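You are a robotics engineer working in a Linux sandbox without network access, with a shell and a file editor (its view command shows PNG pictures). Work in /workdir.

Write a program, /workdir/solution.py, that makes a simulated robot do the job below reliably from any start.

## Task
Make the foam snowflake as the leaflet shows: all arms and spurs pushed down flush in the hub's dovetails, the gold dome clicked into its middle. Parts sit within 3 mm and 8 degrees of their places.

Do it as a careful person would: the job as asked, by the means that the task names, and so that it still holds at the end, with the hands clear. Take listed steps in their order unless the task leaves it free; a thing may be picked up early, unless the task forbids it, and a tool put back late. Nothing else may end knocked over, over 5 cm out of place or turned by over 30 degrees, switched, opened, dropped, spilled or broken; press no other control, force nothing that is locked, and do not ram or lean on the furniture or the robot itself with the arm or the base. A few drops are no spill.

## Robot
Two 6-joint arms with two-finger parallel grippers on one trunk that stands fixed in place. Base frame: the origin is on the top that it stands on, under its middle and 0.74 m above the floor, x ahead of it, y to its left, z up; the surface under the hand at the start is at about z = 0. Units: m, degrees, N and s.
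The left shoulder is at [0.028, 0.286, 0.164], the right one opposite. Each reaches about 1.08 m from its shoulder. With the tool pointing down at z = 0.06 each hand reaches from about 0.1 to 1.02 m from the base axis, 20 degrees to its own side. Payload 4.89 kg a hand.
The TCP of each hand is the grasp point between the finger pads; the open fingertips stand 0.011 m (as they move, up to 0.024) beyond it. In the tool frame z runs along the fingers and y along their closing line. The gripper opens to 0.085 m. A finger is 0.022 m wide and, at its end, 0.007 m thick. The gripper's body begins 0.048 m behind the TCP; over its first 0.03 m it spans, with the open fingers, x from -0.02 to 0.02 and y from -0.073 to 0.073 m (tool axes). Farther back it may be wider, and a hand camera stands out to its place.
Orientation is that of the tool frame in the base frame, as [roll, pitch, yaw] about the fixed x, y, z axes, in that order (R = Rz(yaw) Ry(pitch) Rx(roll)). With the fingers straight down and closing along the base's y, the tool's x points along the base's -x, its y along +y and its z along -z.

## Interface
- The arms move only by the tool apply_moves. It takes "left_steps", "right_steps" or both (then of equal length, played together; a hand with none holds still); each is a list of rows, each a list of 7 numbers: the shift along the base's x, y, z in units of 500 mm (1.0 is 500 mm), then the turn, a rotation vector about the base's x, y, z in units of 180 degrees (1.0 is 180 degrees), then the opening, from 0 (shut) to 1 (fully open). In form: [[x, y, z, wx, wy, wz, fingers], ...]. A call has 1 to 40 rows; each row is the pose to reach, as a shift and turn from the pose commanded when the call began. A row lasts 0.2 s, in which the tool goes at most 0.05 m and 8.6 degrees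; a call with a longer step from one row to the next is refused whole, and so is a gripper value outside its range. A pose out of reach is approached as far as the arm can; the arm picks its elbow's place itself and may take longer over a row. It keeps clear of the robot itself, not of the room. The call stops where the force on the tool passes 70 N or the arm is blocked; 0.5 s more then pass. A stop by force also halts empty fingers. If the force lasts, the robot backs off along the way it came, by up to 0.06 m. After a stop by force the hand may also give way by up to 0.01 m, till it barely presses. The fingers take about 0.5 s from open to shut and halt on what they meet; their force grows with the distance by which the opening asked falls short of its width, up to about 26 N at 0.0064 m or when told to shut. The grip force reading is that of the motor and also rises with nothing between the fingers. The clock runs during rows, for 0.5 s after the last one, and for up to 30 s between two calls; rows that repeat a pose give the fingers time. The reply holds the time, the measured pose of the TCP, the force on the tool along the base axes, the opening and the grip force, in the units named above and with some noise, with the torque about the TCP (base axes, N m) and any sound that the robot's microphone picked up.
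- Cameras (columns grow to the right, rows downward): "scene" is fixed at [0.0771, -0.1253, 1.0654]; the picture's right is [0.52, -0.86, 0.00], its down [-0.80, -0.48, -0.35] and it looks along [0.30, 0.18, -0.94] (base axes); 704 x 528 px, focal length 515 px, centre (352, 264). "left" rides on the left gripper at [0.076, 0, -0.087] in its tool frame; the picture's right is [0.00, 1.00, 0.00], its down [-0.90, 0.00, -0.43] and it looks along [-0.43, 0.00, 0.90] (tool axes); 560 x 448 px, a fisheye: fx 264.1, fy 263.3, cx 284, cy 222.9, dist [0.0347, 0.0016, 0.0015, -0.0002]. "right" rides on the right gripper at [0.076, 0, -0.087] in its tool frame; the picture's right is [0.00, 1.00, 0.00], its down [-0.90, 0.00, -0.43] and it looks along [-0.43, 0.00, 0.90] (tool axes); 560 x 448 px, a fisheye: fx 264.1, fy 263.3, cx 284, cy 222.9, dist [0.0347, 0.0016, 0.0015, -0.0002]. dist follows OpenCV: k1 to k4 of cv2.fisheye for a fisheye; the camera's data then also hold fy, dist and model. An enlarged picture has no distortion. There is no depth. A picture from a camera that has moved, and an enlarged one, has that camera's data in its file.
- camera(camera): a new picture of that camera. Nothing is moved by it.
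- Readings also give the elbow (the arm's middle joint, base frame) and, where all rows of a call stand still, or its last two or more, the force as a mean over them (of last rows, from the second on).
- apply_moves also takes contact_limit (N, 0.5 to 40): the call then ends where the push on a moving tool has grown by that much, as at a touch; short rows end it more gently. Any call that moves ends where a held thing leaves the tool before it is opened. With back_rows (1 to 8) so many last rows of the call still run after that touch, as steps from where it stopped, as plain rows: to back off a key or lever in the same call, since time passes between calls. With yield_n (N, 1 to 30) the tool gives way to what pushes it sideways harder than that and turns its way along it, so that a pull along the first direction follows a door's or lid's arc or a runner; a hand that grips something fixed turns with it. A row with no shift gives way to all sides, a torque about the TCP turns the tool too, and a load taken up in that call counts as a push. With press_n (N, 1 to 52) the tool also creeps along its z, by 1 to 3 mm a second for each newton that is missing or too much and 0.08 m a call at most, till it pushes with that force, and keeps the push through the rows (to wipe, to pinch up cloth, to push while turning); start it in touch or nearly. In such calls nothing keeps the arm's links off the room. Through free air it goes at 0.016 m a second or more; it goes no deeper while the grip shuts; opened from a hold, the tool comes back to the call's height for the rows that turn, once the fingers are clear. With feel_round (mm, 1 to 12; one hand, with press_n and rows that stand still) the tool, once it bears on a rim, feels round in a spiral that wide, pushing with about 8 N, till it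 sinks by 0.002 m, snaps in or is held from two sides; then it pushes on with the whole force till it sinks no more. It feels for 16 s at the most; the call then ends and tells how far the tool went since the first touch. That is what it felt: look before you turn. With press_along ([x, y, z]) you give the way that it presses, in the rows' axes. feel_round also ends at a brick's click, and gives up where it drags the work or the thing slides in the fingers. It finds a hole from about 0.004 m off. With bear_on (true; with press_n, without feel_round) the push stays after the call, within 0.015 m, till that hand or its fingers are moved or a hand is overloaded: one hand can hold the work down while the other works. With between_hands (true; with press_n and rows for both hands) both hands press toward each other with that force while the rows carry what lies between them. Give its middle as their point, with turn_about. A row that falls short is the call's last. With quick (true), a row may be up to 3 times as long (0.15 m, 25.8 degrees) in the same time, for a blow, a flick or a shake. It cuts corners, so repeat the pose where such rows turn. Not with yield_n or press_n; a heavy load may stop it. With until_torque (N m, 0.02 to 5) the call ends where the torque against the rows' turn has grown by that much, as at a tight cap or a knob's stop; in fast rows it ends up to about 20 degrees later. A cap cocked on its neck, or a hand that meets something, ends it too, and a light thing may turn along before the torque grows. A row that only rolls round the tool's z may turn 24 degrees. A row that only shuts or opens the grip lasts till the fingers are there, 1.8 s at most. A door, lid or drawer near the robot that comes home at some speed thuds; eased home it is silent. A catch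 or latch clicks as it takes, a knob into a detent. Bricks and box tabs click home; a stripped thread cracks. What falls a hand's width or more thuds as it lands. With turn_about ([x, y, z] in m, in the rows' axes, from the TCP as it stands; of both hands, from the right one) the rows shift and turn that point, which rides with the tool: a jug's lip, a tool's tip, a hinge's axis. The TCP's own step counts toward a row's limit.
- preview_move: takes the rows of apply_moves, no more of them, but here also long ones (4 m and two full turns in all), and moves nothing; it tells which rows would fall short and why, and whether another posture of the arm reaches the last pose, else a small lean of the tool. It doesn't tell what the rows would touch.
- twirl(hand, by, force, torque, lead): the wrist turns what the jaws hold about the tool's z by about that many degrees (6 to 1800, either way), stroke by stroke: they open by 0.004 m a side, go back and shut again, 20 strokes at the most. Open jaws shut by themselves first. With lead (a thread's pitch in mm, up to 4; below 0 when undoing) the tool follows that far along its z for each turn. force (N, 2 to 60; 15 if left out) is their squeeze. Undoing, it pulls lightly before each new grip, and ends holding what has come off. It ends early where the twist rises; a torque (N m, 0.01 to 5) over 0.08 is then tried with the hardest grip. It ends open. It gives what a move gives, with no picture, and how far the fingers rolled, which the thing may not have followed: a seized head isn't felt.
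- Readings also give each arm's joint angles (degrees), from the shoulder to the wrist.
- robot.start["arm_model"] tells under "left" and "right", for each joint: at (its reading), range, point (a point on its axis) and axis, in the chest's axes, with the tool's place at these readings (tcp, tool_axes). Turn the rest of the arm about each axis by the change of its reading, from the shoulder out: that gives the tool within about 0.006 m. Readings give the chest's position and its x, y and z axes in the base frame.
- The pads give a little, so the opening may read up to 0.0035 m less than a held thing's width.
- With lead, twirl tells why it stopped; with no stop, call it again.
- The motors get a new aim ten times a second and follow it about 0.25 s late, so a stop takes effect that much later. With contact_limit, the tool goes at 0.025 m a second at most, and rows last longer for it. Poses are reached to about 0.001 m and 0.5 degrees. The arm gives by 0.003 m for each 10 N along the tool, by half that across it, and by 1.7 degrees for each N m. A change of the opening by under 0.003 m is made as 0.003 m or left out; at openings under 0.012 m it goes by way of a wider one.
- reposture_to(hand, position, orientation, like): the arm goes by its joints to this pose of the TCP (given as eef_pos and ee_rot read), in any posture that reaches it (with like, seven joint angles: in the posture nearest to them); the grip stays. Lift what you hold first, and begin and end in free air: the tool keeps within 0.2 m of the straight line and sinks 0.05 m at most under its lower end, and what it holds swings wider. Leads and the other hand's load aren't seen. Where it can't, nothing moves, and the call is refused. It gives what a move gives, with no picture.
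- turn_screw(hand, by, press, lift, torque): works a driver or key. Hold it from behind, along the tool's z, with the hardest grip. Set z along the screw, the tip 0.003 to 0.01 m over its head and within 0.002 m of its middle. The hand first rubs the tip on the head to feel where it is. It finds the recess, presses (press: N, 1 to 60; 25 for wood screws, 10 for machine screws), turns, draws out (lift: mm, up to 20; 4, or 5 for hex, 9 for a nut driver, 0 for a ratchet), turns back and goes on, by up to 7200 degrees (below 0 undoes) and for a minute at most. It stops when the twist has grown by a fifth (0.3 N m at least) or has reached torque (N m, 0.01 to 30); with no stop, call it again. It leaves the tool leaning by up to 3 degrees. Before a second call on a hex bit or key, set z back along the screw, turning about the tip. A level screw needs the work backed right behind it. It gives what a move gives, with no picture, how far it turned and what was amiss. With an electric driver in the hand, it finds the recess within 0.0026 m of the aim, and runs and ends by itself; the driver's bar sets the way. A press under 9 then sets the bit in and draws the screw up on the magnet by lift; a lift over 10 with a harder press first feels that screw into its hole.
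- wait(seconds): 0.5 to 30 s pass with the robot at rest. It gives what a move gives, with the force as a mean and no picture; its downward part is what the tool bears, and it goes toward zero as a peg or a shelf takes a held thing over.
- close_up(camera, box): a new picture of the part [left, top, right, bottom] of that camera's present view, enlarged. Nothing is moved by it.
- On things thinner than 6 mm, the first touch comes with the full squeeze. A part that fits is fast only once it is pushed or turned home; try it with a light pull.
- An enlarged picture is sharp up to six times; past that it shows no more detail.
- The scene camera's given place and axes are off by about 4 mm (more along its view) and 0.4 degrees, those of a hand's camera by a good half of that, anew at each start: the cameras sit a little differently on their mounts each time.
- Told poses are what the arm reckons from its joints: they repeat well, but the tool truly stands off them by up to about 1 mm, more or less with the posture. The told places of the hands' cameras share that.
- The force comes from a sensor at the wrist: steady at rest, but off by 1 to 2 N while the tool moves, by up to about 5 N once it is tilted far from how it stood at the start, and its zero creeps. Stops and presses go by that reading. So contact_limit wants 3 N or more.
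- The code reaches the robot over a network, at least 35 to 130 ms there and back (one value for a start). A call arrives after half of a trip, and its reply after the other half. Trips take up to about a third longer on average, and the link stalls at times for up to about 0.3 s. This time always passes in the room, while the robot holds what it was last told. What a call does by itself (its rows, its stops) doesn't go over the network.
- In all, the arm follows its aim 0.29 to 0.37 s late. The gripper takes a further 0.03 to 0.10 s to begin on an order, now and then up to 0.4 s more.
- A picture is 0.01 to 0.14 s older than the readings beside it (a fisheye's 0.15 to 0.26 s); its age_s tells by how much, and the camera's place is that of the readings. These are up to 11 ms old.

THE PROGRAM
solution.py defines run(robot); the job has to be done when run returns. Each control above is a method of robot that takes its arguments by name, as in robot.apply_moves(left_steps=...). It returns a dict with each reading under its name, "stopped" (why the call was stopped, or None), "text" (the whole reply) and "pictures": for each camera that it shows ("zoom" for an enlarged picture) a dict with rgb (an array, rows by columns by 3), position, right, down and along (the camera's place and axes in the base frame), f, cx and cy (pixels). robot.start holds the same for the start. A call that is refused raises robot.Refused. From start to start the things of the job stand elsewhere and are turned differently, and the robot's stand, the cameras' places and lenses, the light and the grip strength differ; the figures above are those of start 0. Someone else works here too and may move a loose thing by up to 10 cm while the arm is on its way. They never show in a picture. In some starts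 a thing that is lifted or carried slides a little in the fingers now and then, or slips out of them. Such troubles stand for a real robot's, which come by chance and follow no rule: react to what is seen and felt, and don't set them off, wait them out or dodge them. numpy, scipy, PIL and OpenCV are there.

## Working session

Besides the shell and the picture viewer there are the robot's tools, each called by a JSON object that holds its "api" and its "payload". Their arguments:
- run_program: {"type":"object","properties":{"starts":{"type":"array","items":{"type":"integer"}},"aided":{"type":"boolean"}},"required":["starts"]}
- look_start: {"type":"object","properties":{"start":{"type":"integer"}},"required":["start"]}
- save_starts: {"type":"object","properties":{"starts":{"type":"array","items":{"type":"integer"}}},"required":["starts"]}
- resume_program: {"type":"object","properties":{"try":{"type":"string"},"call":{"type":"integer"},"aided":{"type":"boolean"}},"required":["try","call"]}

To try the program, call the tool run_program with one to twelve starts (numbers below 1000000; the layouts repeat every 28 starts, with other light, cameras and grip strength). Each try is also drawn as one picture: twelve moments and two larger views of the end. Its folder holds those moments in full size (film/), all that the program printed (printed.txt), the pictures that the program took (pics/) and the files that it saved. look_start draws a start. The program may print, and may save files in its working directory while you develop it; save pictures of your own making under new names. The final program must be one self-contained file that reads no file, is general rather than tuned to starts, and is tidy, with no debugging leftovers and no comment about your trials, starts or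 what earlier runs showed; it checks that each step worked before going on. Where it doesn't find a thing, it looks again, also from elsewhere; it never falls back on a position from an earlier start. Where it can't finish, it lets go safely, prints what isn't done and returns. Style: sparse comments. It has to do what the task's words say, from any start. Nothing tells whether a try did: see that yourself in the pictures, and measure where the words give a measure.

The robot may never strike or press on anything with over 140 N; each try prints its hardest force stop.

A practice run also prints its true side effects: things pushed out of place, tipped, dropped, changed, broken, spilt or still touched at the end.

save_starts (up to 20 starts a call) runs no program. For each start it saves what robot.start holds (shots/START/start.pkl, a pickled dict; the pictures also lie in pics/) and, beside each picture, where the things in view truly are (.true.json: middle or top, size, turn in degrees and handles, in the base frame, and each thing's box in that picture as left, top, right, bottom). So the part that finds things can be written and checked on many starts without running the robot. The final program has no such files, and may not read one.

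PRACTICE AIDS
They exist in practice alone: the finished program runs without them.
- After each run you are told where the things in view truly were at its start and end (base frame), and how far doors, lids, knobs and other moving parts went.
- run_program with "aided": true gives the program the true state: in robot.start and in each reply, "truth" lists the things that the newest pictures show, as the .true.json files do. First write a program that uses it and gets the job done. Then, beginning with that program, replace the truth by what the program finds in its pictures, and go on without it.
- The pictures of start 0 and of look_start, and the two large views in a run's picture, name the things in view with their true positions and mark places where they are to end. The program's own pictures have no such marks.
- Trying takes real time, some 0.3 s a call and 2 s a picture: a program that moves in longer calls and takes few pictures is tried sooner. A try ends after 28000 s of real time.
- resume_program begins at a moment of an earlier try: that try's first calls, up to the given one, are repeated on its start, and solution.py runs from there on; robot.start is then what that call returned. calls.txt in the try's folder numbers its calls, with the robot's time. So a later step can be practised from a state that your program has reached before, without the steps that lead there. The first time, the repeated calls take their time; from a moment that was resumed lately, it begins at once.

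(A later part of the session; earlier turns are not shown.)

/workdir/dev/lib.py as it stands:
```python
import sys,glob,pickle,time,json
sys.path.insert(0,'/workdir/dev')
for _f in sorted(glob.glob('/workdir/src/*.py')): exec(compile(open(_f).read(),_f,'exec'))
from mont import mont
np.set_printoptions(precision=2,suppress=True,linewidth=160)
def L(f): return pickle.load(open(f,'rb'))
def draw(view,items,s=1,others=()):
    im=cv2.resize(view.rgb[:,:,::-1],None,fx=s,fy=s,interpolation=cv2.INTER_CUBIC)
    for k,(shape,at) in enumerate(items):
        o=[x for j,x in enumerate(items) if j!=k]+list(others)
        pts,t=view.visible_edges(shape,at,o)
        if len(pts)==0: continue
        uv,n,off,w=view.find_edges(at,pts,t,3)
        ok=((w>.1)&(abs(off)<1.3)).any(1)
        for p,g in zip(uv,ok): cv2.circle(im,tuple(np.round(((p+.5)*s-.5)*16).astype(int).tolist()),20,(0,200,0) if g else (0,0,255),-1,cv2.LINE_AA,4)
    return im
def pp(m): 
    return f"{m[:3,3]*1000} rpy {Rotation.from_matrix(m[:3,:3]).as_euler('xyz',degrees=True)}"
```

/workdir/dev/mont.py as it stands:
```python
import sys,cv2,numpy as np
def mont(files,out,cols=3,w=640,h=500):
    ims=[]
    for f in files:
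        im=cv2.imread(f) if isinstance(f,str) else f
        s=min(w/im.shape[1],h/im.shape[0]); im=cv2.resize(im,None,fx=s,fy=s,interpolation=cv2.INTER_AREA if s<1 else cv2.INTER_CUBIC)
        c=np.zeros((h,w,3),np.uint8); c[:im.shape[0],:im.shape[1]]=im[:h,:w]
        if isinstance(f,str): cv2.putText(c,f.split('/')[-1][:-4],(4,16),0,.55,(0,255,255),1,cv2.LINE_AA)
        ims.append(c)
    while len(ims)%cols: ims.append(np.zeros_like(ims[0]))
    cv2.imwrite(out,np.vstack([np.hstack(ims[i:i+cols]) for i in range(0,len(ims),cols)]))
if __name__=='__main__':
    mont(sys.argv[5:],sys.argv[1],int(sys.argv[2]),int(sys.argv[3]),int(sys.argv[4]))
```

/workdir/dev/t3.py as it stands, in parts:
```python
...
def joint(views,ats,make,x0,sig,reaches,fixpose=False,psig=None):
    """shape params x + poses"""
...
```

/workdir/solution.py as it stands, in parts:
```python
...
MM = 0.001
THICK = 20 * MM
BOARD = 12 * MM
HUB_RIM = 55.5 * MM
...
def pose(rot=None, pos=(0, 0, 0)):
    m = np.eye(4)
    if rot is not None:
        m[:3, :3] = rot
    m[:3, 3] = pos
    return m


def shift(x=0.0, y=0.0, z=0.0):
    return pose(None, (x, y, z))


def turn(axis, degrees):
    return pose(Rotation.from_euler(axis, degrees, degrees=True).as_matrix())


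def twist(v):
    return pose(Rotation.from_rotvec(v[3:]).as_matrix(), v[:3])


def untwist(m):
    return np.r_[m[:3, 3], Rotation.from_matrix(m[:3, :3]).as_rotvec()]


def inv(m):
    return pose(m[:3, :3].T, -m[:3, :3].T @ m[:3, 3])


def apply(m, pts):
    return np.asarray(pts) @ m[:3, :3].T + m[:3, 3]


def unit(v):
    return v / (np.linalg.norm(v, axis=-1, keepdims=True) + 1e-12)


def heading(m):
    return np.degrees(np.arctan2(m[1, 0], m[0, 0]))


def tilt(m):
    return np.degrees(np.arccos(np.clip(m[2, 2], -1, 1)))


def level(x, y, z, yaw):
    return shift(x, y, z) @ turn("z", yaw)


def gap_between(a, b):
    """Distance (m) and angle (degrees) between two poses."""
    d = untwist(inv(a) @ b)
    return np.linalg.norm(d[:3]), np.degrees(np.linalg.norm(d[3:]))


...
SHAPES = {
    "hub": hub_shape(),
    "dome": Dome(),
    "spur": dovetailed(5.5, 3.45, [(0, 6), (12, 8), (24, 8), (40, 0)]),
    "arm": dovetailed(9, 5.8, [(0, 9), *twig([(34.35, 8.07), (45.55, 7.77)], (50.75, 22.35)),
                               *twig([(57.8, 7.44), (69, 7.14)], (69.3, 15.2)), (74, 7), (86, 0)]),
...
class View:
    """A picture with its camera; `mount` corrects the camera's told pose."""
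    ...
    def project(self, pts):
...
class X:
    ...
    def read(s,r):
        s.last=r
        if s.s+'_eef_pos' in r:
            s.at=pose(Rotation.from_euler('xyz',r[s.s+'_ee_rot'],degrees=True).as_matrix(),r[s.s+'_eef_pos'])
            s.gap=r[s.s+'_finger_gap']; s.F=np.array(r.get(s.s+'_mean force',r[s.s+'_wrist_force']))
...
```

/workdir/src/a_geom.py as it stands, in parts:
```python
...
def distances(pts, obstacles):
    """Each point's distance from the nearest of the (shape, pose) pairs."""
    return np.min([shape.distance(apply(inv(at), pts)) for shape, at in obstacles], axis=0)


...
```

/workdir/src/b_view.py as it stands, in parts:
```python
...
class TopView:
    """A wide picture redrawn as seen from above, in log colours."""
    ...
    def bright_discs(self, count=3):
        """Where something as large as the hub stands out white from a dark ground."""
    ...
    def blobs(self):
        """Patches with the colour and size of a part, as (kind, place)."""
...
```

```bash
cd /workdir; cat > src/c_hand.py <<'EOF'


# ---------------------------------------------------------------- the arms

class Setback(Exception):
    """A step did not work out, and the scene has to be looked at again."""


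def fingertip(opening):
    """How far the fingertips stand beyond the TCP."""
    return (np.sqrt(57.15 ** 2 - (opening / MM / 2 - 5.5) ** 2) - 32.56) * MM


@functools.lru_cache(maxsize=None)
def finger_boxes(opening_mm):
    tip, face = fingertip(opening_mm * MM) / MM, opening_mm / 2
    return [Box((-width, side * face, tip - start), (width, side * (face + thickness), tip - end), spacing)
            for side in (-1, 1)
            for width, thickness, start, end, spacing in
            ((11, 7, 0, 37, 4), (7.5, 13, 7, 37, 4), (12, 22, 28, 45, 8), (14, 33, 42, 75, 11))]


PALM = Box((-20, -73, -56), (20, 73, -100))
HOUSING = [Box((-20, -73, -48), (20, 73, -100)), Box((-40, -40, -90), (40, 40, -185)), Box((-58, -25, -86), (103, 25, -135))]
HOUSING_POINTS = np.concatenate([box.hull for box in HOUSING])


@functools.lru_cache(maxsize=None)
def finger_points(opening_mm):
    return np.concatenate([box.hull for box in finger_boxes(opening_mm)])


class Hand:
    """One arm with its gripper and camera."""
    TOOL_LENGTH, WRIST_LENGTH, WRIST_OFFSET = 0.242, 0.1, 0.134
    ROLL_LIMIT = np.radians(164)

    def __init__(self, robot, name, readings):
        self.robot, self.name, self.readings = robot, name, readings
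        self.side = 1 if name == "left" else -1
        self.base = np.array([0.06, 0.42 * self.side, 0])
        self.opening = FULL_OPENING
        self.mount = np.eye(4)
        self.calibrated = False
        self.heard = ""
        self.wide = self.wide_from = None

    @property
    def at(self):
        rot = Rotation.from_euler("xyz", self.readings[self.name + "_ee_rot"], degrees=True)
        return pose(rot.as_matrix(), self.readings[self.name + "_eef_pos"])

    @property
    def gap(self):
        return self.readings[self.name + "_finger_gap"]

    @property
    def force(self):
        return np.array(self.readings[self.name + "_wrist_force"])

    def wrist_axes(self, wrist, along):
        """The axis of the arm's pitch joints, and that of the wrist's middle joint."""
        x, y, _ = wrist - self.base
        swing = np.arctan2(y, x) + self.side * np.arcsin(min(self.WRIST_OFFSET / np.hypot(x, y), 1))
        across = np.array([-np.sin(swing), np.cos(swing), 0])
        return across, unit(np.cross(along, across))

    def posture(self, at):
        """A tool pose as the wrist's bearing and reach, the TCP's height, the tool's lean in x and y, and its roll."""
        out, along = at[:3, 0], at[:3, 2]
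        wrist = at[:3, 3] - self.TOOL_LENGTH * along
        back = -self.wrist_axes(wrist, along)[1]
        x, y, _ = wrist - self.base
        return np.array([np.arctan2(y, x), np.hypot(x, y), at[2, 3], along[0], along[1],
                         np.arctan2(np.cross(back, out) @ along, back @ out)])

    def tool_pose(self, posture):
        bearing, reach, height, lean_x, lean_y, roll = posture
        along = np.array([lean_x, lean_y, -np.sqrt(1 - lean_x ** 2 - lean_y ** 2)])
        wrist = self.base + reach * np.array([np.cos(bearing), np.sin(bearing), 0])
        back = -self.wrist_axes(wrist, along)[1]
        out = back * np.cos(roll) + np.cross(along, back) * np.sin(roll)
        return pose(np.column_stack([out, np.cross(along, out), along]), [*(wrist + self.TOOL_LENGTH * along)[:2], height])

    def wrist_points(self, at):
        wrist = at[:3, 3] - self.TOOL_LENGTH * at[:3, 2]
        across, ahead = self.wrist_axes(wrist, at[:3, 2])
        knee = wrist - self.WRIST_LENGTH * ahead
        return np.array([wrist, wrist + 0.03 * ahead, knee, knee + self.side * self.WRIST_OFFSET * across])

    def reaches(self, at):
        if at[2, 2] > -0.5:
            return False
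        _, reach, _, _, _, roll = self.posture(at)
        from_other = np.linalg.norm((at[:3, 3] - self.base * [1, -1, 1])[:2])
        return 0.245 < reach < 0.85 and from_other > 0.3 and abs(roll) < self.ROLL_LIMIT

    def sweep(self, start, goal):
        """Poses from start to goal that keep away from the arm's base and from the end of its roll."""
        a, b = self.posture(start), self.posture(goal)
        count = max(gap_between(start, goal)[0] / 0.08, np.linalg.norm((b - a)[3:]) / 0.25, abs(b[0] - a[0]) / 0.25)
        return [self.tool_pose(p) for p in np.linspace(a, b, int(count) + 2)[1:-1]] + [goal]

    def offsets(self, path):
        """The poses as shifts and turns from here, in the units of the robot's rows."""
        here, spin, rows = self.at, np.zeros(3), []
        for at in path:
            short = Rotation.from_matrix(at[:3, :3] @ here[:3, :3].T).as_rotvec() / np.pi
            spin = min(short, short - 2 * unit(short), key=lambda v: np.linalg.norm(v - spin))
            rows.append(np.r_[(at[:3, 3] - here[:3, 3]) / 0.5, spin])
        return rows

    def steps(self, rows):
        return {self.name + "_steps": [[*map(float, row), float(self.opening / FULL_OPENING)] for row in rows]}

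    def can_follow(self, path):
        path = path[::-1][::len(path) // 40 + 1][::-1]
        try:
            reply = self.robot.preview_move(**self.steps(self.offsets(path)))
        except self.robot.Refused as why:
            log("preview refused", why)  #D
            return False
        if "every row is in reach" not in reply["text"]: log("preview", self.name, reply["text"][:400])  #D
        return "every row is in reach" in reply["text"]

    def follow(self, path, opening=None, step=48 * MM, rest=1, limit=None):
        """Goes through the poses, until the push has grown by `limit`. Returns why it was stopped, or None."""
        if opening is not None:
            self.opening = opening
        rows = [np.zeros(6)]
        for end in self.offsets(path):
            change = end - rows[-1]
            count = max(np.linalg.norm(change[:3]) * 0.5 / step, np.linalg.norm(change[3:]) * 180 / 8.4)
            rows += list(np.linspace(rows[-1], end, int(count) + 2)[1:])
        rows = rows[1:] + rows[-1:] * rest
        if len(rows) > 40 or max(np.linalg.norm(row[3:]) for row in rows) > 0.95:
            if len(path) == 1:
                path = [self.at @ twist(untwist(inv(self.at) @ path[0]) / 2), path[0]]
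            half = len(path) // 2
            return self.follow(path[:half], None, step, 0, limit) or self.follow(path[half:], None, step, rest, limit)
        reply = self.robot.apply_moves(**self.steps(rows), **({"contact_limit": limit} if limit else {}))
        self.readings.update(reply)
        self.heard += " ".join(line for line in reply["text"].splitlines() if line.startswith("heard"))
        logmove(self, path[-1], reply)  #D
        return reply["stopped"]

    def go(self, path, opening=None, rest=1):
        """A move through free air."""
        stopped = self.follow(path, opening, rest=rest)
        distance, angle = gap_between(self.at, path[-1])
        if stopped or distance > 15 * MM or angle > 5:
            raise Setback(stopped or "the arm fell short")

    def grip(self, opening):
        self.follow([self.at], opening, rest=3)

    def view(self, pic):
        boxes = [*finger_boxes(round(self.gap / MM)), PALM]
        keep(self, pic)  #D
        return View(pic, self.mount, [(box, self.at) for box in boxes])

    def picture(self):
        self.wide, self.wide_from = self.robot.camera(camera=self.name)["pictures"][self.name], self.at
        return self.view(self.wide)

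    def close_up(self, points):
        """An enlarged picture that shows these points."""
        if self.wide is None:
            self.picture()
        wide = View(self.wide, self.mount)
        uv = wide.project(apply(self.wide_from @ inv(self.at), points))
        lo = np.clip(uv.min(0) - 8, 0, wide.size - 40)
        hi = np.clip(uv.max(0) + 8, lo + 40, wide.size)
        return self.view(self.robot.close_up(camera=self.name, box=[int(v) for v in (*lo, *hi)])["pictures"]["zoom"])
EOF
cat > src/d_world.py <<'EOF'


# ---------------------------------------------------------------- what is where

FLIP = turn("y", 180)
DOME_SLOT = 12
SLOTS = {"spur": range(0, 12, 2), "arm": range(1, 12, 2), "dome": [DOME_SLOT]}

# The kit's fixed parts, from the point of the table under the hub.
TABLE = Box((-900, -1500, -50), (1500, 1500, 0), 1000)
KIT_BOARD = Box((-158, -410, 0), (362, 410, 12), 100)
DOME_HOLDER = Box((112, -222, 12), (156, -178, 23), 10)
LEAFLET, LEAFLET_AT = Box((0, -212, 0), (20, 212, 330)), shift(0.161, 0, BOARD) @ turn("y", 36)
WALL = Box((400, -1500, 0), (900, 1500, 1000), 1000)


def kind_of(slot):
    return next(kind for kind, slots in SLOTS.items() if slot in slots)


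def in_hub(slot):
    """A seated part's pose in the hub's frame."""
    return shift(z=THICK / 2) if slot == DOME_SLOT else turn("z", 30 * slot) @ shift(HUB_RIM + 0.6 * MM)


@dataclass(eq=False)
class Part:
    kind: str
    at: np.ndarray
    moves: int = 0

    @property
    def shape(self):
        return SHAPES[self.kind]

    @property
    def middle(self):
        return apply(self.at, self.shape.middle)

    @property
    def on_side(self):
        return self.kind != "dome" and abs(self.at[2, 1]) > abs(self.at[2, 2])


class World:
    def __init__(self):
        self.kit = self.hub = None
        self.seated = set()
        self.loose = []

    def seat(self, slot):
        return self.hub @ in_hub(slot)

    def free_slots(self, kind):
        return [slot for slot in SLOTS[kind] if slot not in self.seated]

    def next_kind(self):
        return next((kind for kind in SLOTS if self.free_slots(kind)), None)

    def leaflet(self):
        return [] if self.kit is None else [(LEAFLET, self.kit @ LEAFLET_AT)]

    def ground(self):
        kit = [] if self.kit is None else [(box, self.kit) for box in (KIT_BOARD, DOME_HOLDER)]
        return [(TABLE, np.eye(4)), *kit]

    def fixtures(self):
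        return self.ground() + self.leaflet() + ([] if self.kit is None else [(WALL, self.kit)])

    def placed(self, without=None):
        return [(SHAPES[kind_of(slot)], self.seat(slot)) for slot in self.seated if slot != without]

    def things(self, without=None):
        """The hub and all parts, apart from one loose part."""
        hub = [] if self.hub is None else [(SHAPES["hub"], self.hub)]
        return hub + self.placed() + [(part.shape, part.at) for part in self.loose if part is not without]

    def near(self, point, radius, without=None):
        return [(shape, at) for shape, at in self.things(without) if np.linalg.norm(at[:3, 3] - point) < radius + 0.09]

    def room(self, hand, at, opening, without=None):
        """The least room round the hand at this pose, less what its bulkier parts should keep."""
        obstacles = self.fixtures() + self.near(at[:3, 3], 0.2, without)
        fingers = apply(at, finger_points(round(opening / MM)))
        return min(distances(fingers, obstacles).min(),
                   distances(fingers, self.leaflet() or obstacles).min() - 3 * MM,
                   distances(apply(at, HOUSING_POINTS), obstacles).min() - 7 * MM,
                   distances(hand.wrist_points(at), self.fixtures()).min() - 85 * MM)

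    def height_over_ground(self, shape, at):
        pts = apply(at, shape.hull)
        floor = np.zeros(len(pts))
        for box, where in self.ground():
            local = apply(inv(where), pts)[:, :2]
            over = ((local > box.lo[:2] + MM) & (local < box.hi[:2] - MM)).all(1)
            floor[over] = np.maximum(floor[over], box.hi[2])
        return (pts[:, 2] - floor).min()

    def settled(self, kind, at, eye):
        """A seen pose, put face up and, if it lies level, moved along the line of sight onto the ground."""
        if kind != "dome" and (at[2, 1] if abs(at[2, 1]) > abs(at[2, 2]) else at[2, 2]) < 0:
            at = at @ turn("x", 180)
        if tilt(at) < 3:
            flat = level(*at[:3, 3], heading(at))
            for rest in (THICK / 2, BOARD + THICK / 2):
                if abs(at[2, 3] - rest) < 4 * MM:
                    sight = at[:3, 3] - eye
                    return shift(*(sight * (rest - at[2, 3]) / sight[2])) @ flat
        return at
EOF
cat > dev/dbg.py <<'EOF'
import pickle, time
np.set_printoptions(precision=2, suppress=True, linewidth=200)
LOG = open('log.txt', 'w', buffering=1)
_n = [0]; _t0 = time.time(); _rt = [0]; KEEP = [True]
def log(*a): print('%4.0f' % _rt[0], *a, file=LOG)
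def pp(m): return f"{m[:3,3]*1000} rpy {Rotation.from_matrix(m[:3,:3]).as_euler('xyz',degrees=True)}"
def logmove(h, to, r):
    _rt[0] = r.get('t', 0)
    extra = [l for l in r['text'].split('\n') if l.startswith('heard')]
    log('   mv', h.name[0], h.at[:3, 3] * 1000, 'err', untwist(inv(to) @ h.at) * [1e3, 1e3, 1e3, 57.3, 57.3, 57.3], 'F', h.force, 'gap %.1f' % (h.gap * 1000), (r['stopped'] or '')[:90], *extra)
def keep(h, pic):
    _n[0] += 1
    p = dict(pic); p['tool'] = h.at; p['gap'] = h.gap; p['mount'] = h.mount
    pickle.dump(p, open('p%03d.pkl' % _n[0], 'wb'))
    log('   pic', _n[0], h.name[0], pic['rgb'].shape[:2])
EOF
cat > dev/build.py <<'EOF'
import sys,glob,re
final='final' in sys.argv
extra=[a for a in sys.argv[1:] if a.endswith('.py')]
src=''.join(open(f).read() for f in sorted(glob.glob('/workdir/src/*.py')))
if final:
    src=''.join(l for l in src.splitlines(True) if not l.rstrip().endswith('#D'))
else:
    src+='\n'+open('/workdir/dev/dbg.py').read()+''.join('\n'+open(f).read() for f in extra)
open('/workdir/solution.py','w').write(src)
compile(src,'solution.py','exec'); print(len(src.splitlines()),'lines')
EOF
cat > dev/e11.py <<'EOF'
def run(robot):
    R=dict(robot.wait(seconds=.5)); W=World()
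    H=[Hand(robot,n,R) for n in('left','right')]
    def to(h,x,y,z,yaw=180):
        g=level(x,y,z,yaw-180)@FLIP; p=h.sweep(h.at,g); log('prev',h.can_follow(p)); h.go(p,0,rest=3)
    for h in H: to(h,.35,.6*h.side,.33)
    for h in H:
        for x,y,z in((.29,.08,.24),(.32,.33,.24),(.44,.27,.26)):
            to(h,x,.05+y*h.side,z); h.picture()
        to(h,.35,.6*h.side,.33); h.picture()
    robot.camera(camera='scene')
EOF
python dev/build.py dev/e11.py
```

```text
770 lines
```

{"api": "run_program", "payload": {"starts": [0,2,14,17]}}

```text
start 0: the program ran to its end; ended at 35 s after 30 calls; force stops 0; side effects: none; picture: runs/011_start0/film.png
truly, at the start (base frame, m): snowflake arm middle [0.284, 0.366, 0.022], turned -162.0 degrees; snowflake spur middle [0.186, 0.33, 0.01], turned -30.0 degrees; snowflake arm middle [0.252, -0.106, 0.022], turned -88.0 degrees; snowflake spur middle [0.474, -0.072, 0.022], turned -8.0 degrees; snowflake arm middle [0.211, 0.161, 0.019], turned 83.0 degrees; snowflake spur middle [0.171, 0.061, 0.01], turned -179.0 degrees; snowflake arm middle [0.263, -0.297, 0.022], turned 3.0 degrees; snowflake spur middle [0.387, -0.114, 0.022], turned -26.0 degrees; snowflake arm middle [0.401, 0.304, 0.022], turned 94.0 degrees; snowflake spur middle [0.414, 0.127, 0.022], turned 141.0 degrees; snowflake arm middle [0.392, -0.313, 0.022], turned 60.0 degrees; snowflake spur middle [0.371, -0.177, 0.022], turned -43.0 degrees; centre dome middle [0.511, -0.335, 0.028], turned -22.0 degrees; snowflake leaflet middle [0.636, -0.02, 0.145], turned -90.0 degrees; snowflake kit board middle [0.479, -0.02, 0.012], turned -90.0 degrees; snowflake hub middle [0.377, -0.02, 0.022], turned -90.0 degrees
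truly, at the end (base frame, m): snowflake arm middle [0.284, 0.366, 0.022], turned -162.0 degrees; snowflake spur middle [0.186, 0.33, 0.01], turned -30.0 degrees; snowflake arm middle [0.252, -0.106, 0.022], turned -88.0 degrees; snowflake spur middle [0.474, -0.072, 0.022], turned -8.0 degrees; snowflake arm middle [0.211, 0.161, 0.019], turned 83.0 degrees; snowflake spur middle [0.171, 0.061, 0.01], turned -179.0 degrees; snowflake arm middle [0.263, -0.297, 0.022], turned 3.0 degrees; snowflake spur middle [0.387, -0.114, 0.022], turned -26.0 degrees; snowflake arm middle [0.401, 0.304, 0.022], turned 94.0 degrees; snowflake spur middle [0.414, 0.127, 0.022], turned 141.0 degrees; snowflake arm middle [0.392, -0.313, 0.022], turned 60.0 degrees; snowflake spur middle [0.371, -0.177, 0.022], turned -43.0 degrees; centre dome middle [0.511, -0.335, 0.028], turned -22.0 degrees

start 2: the program ran to its end; ended at 34 s after 30 calls; force stops 0; side effects: none; picture: runs/011_start2/film.png
truly, at the start (base frame, m): snowflake arm middle [0.195, 0.173, 0.018], turned -3.0 degrees; snowflake spur middle [0.39, 0.187, 0.022], turned -165.0 degrees; snowflake arm middle [0.207, -0.256, 0.02], turned -153.0 degrees; snowflake spur middle [0.214, 0.038, 0.021], turned -28.0 degrees; snowflake arm middle [0.297, 0.476, 0.022], turned 11.0 degrees; snowflake spur middle [0.191, 0.403, 0.008], turned -118.0 degrees; snowflake arm middle [0.194, -0.142, 0.018], turned -178.0 degrees; snowflake spur middle [0.31, -0.152, 0.022], turned -101.0 degrees; snowflake arm middle [0.332, 0.367, 0.022], turned 52.0 degrees; snowflake spur middle [0.484, 0.046, 0.022], turned 159.0 degrees; snowflake arm middle [0.486, -0.229, 0.022], turned 101.0 degrees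; snowflake spur middle [0.47, -0.065, 0.022], turned -30.0 degrees; centre dome middle [0.591, -0.181, 0.028], turned 12.0 degrees; snowflake leaflet middle [0.636, 0.08, 0.145], turned -90.0 degrees; snowflake kit board middle [0.479, 0.08, 0.012], turned -90.0 degrees; snowflake hub middle [0.377, 0.08, 0.022], turned -90.0 degrees
truly, at the end (base frame, m): snowflake arm middle [0.195, 0.173, 0.018], turned -3.0 degrees; snowflake spur middle [0.39, 0.187, 0.022], turned -165.0 degrees; snowflake arm middle [0.207, -0.256, 0.02], turned -153.0 degrees; snowflake spur middle [0.214, 0.038, 0.021], turned -28.0 degrees; snowflake arm middle [0.297, 0.476, 0.022], turned 11.0 degrees; snowflake spur middle [0.191, 0.403, 0.008], turned -118.0 degrees; snowflake arm middle [0.194, -0.142, 0.018], turned -178.0 degrees; snowflake spur middle [0.31, -0.152, 0.022], turned -101.0 degrees; snowflake arm middle [0.332, 0.367, 0.022], turned 52.0 degrees; snowflake spur middle [0.484, 0.046, 0.022], turned 159.0 degrees; snowflake arm middle [0.486, -0.229, 0.022], turned 101.0 degrees; snowflake spur middle [0.47, -0.065, 0.022], turned -30.0 degrees; centre dome middle [0.591, -0.181, 0.028], turned 12.0 degrees

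start 14: the program ran to its end; ended at 34 s after 30 calls; force stops 0; side effects: none; picture: runs/011_start14/film.png
truly, at the start (base frame, m): snowflake arm middle [0.257, 0.381, 0.022], turned 38.0 degrees; snowflake spur middle [0.19, -0.008, 0.008], turned 172.0 degrees; snowflake arm middle [0.296, -0.32, 0.022], turned 133.0 degrees; snowflake spur middle [0.336, -0.222, 0.022], turned 20.0 degrees; snowflake arm middle [0.204, 0.188, 0.019], turned -38.0 degrees; snowflake spur middle [0.48, -0.126, 0.022], turned -76.0 degrees; snowflake arm middle [0.239, -0.076, 0.022], turned -86.0 degrees; snowflake spur middle [0.397, -0.146, 0.022], turned 159.0 degrees; snowflake arm middle [0.492, 0.326, 0.022], turned 82.0 degrees; snowflake spur middle [0.431, 0.11, 0.022], turned 174.0 degrees; snowflake arm middle [0.427, -0.362, 0.022], turned -77.0 degrees; snowflake spur middle [0.242, -0.18, 0.022], turned -179.0 degrees; centre dome middle [0.55, -0.309, 0.028], turned 3.0 degrees; snowflake leaflet middle [0.636, -0.02, 0.145], turned -90.0 degrees; snowflake kit board middle [0.479, -0.02, 0.012], turned -90.0 degrees; snowflake hub middle [0.377, -0.02, 0.022], turned -90.0 degrees
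truly, at the end (base frame, m): snowflake arm middle [0.257, 0.381, 0.022], turned 38.0 degrees; snowflake spur middle [0.19, -0.008, 0.008], turned 172.0 degrees; snowflake arm middle [0.296, -0.32, 0.022], turned 133.0 degrees; snowflake spur middle [0.336, -0.222, 0.022], turned 20.0 degrees; snowflake arm middle [0.204, 0.188, 0.019], turned -38.0 degrees; snowflake spur middle [0.48, -0.126, 0.022], turned -76.0 degrees; snowflake arm middle [0.239, -0.076, 0.022], turned -86.0 degrees; snowflake spur middle [0.397, -0.146, 0.022], turned 159.0 degrees; snowflake arm middle [0.492, 0.326, 0.022], turned 82.0 degrees; snowflake spur middle [0.431, 0.11, 0.022], turned 174.0 degrees; snowflake arm middle [0.427, -0.362, 0.022], turned -77.0 degrees; snowflake spur middle [0.242, -0.18, 0.022], turned -179.0 degrees; centre dome middle [0.55, -0.309, 0.028], turned 3.0 degrees

start 17: the program ran to its end; ended at 35 s after 30 calls; force stops 0; side effects: none; picture: runs/011_start17/film.png
truly, at the start (base frame, m): snowflake arm middle [0.192, 0.288, 0.018], turned 153.0 degrees; snowflake spur middle [0.275, -0.023, 0.022], turned -15.0 degrees; snowflake arm middle [0.501, -0.386, 0.022], turned -108.0 degrees; snowflake spur middle [0.482, -0.3, 0.022], turned -159.0 degrees; snowflake arm middle [0.329, 0.302, 0.022], turned -71.0 degrees; snowflake spur middle [0.267, -0.091, 0.022], turned 110.0 degrees; snowflake arm middle [0.235, -0.293, 0.022], turned 154.0 degrees; snowflake spur middle [0.393, -0.275, 0.022], turned 113.0 degrees; snowflake arm middle [0.303, 0.159, 0.022], turned 0.0 degrees; snowflake spur middle [0.2, 0.092, 0.008], turned -92.0 degrees; snowflake arm middle [0.463, -0.146, 0.022], turned -152.0 degrees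; snowflake spur middle [0.342, 0.084, 0.022], turned 29.0 degrees; centre dome middle [0.56, -0.284, 0.028], turned -170.0 degrees; snowflake leaflet middle [0.636, -0.02, 0.145], turned -90.0 degrees; snowflake kit board middle [0.479, -0.02, 0.012], turned -90.0 degrees; snowflake hub middle [0.377, -0.02, 0.022], turned -90.0 degrees
truly, at the end (base frame, m): snowflake arm middle [0.192, 0.288, 0.018], turned 153.0 degrees; snowflake spur middle [0.275, -0.023, 0.022], turned -15.0 degrees; snowflake arm middle [0.501, -0.386, 0.022], turned -108.0 degrees; snowflake spur middle [0.482, -0.3, 0.022], turned -159.0 degrees; snowflake arm middle [0.329, 0.302, 0.022], turned -71.0 degrees; snowflake spur middle [0.267, -0.091, 0.022], turned 110.0 degrees; snowflake arm middle [0.235, -0.293, 0.022], turned 154.0 degrees; snowflake spur middle [0.393, -0.275, 0.022], turned 113.0 degrees; snowflake arm middle [0.303, 0.159, 0.022], turned 0.0 degrees; snowflake spur middle [0.2, 0.092, 0.008], turned -92.0 degrees; snowflake arm middle [0.463, -0.146, 0.022], turned -152.0 degrees; snowflake spur middle [0.342, 0.084, 0.022], turned 29.0 degrees; centre dome middle [0.56, -0.284, 0.028], turned -170.0 degrees
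```

```bash
cd /workdir; cut -c1-200 runs/011_start0/log.txt | head -24; cat > dev/t6.py <<'EOF'
from lib import *
def load(d,n):
    p=L(f'{d}/p{n:03d}.pkl'); boxes=[*finger_boxes(round(p['gap']/MM)),PALM]
    return View(p,p['mount'],[(b,p['tool']) for b in boxes])
if __name__=='__main__':
  ims=[]
  for s,n in ((0,1),(0,2),(0,3),(0,4),(2,5),(2,6),(2,7),(2,8),(14,1),(14,2),(17,6),(17,7)):
    v=load(f'runs/011_start{s}',n); im=v.rgb[:,:,::-1].copy()
    for b,at in v.blockers: cv2.polylines(im,[cv2.convexHull(np.int32(v.project(apply(at,b.hull))))],True,(0,255,0),1)
    t=time.time(); T=TopView(v); 
    for p in T.bright_discs(): cv2.circle(im,tuple(np.int32(v.project(p)).tolist()),30,(255,0,255),1)
    for k,p in T.blobs(): cv2.circle(im,tuple(np.int32(v.project(p)).tolist()),8,{'spur':(255,0,0),'arm':(0,0,255),'dome':(0,255,255)}[k],2)
    print(time.time()-t); ims.append(im)
  cv2.imwrite('/tmp/m.png',np.vstack([np.hstack(ims[i:i+4]) for i in (0,4,8)]))
EOF
cat >> dev/lib.py <<'EOF'
def log(*a): print(*a)
def keep(*a): pass
def load(d,n):
    p=L(f'{d}/p{n:03d}.pkl'); boxes=[*finger_boxes(round(p['gap']/MM)),PALM]
    return View(p,p['mount'],[(b,p['tool']) for b in boxes])
EOF
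python dev/t6.py | head -3
```

```text
   0 prev True
   5    mv l [349.8 599.6 330.2] err [ 0.2 -0.4 -0.2 -0.   0.2  0.1] F [-0.2 -0.2  0.9] gap 0.0 
   5 prev True
   9    mv r [ 349.9 -599.9  330.2] err [ 0.1  0.1 -0.2  0.1  0.1 -0.2] F [1.2 0.1 0.3] gap 0.0 
   9 prev True
  13    mv l [290.2 130.9 239.9] err [-0.2  0.9  0.1 -0.1 -0.   0.1] F [ 0.  -0.2  0.8] gap 0.0 
  13    pic 1 l (448, 560)
  13 prev True
  16    mv l [319.5 379.1 239.8] err [ 0.5 -0.9  0.2  0.2 -0.  -0.2] F [-0.5 -0.4  0.5] gap 0.0 
  16    pic 2 l (448, 560)
  16 prev True
  18    mv l [440.3 320.4 260.1] err [-0.3  0.4 -0.1  0.1 -0.1  0.2] F [-0.7  0.3  0.7] gap 0.0 
  18    pic 3 l (448, 560)
  18 prev True
  21    mv l [350.2 599.9 330.7] err [-0.2 -0.1 -0.7 -0.1 -0.2 -0.3] F [-0.5 -0.4  0.2] gap 0.0 
  21    pic 4 l (448, 560)
  21 prev True
  26    mv r [289.9 -30.3 239.8] err [ 0.1 -0.3  0.2 -0.   0.   0.4] F [ 0.8 -0.4  1.1] gap 0.0 
  26    pic 5 r (448, 560)
  26 prev True
  29    mv r [ 319.5 -279.6  239.9] err [ 0.5  0.4  0.1  0.1 -0.  -0.3] F [ 0.6 -0.1  0.1] gap 0.0 
  29    pic 6 r (448, 560)
  29 prev True
  31    mv r [ 440.5 -220.   259.9] err [-0.5  0.   0.1 -0.2 -0.1  0.2] F [-0.3 -0.2  0.7] gap 0.0 
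0.08788537979125977
0.07587456703186035
0.07489895820617676
```

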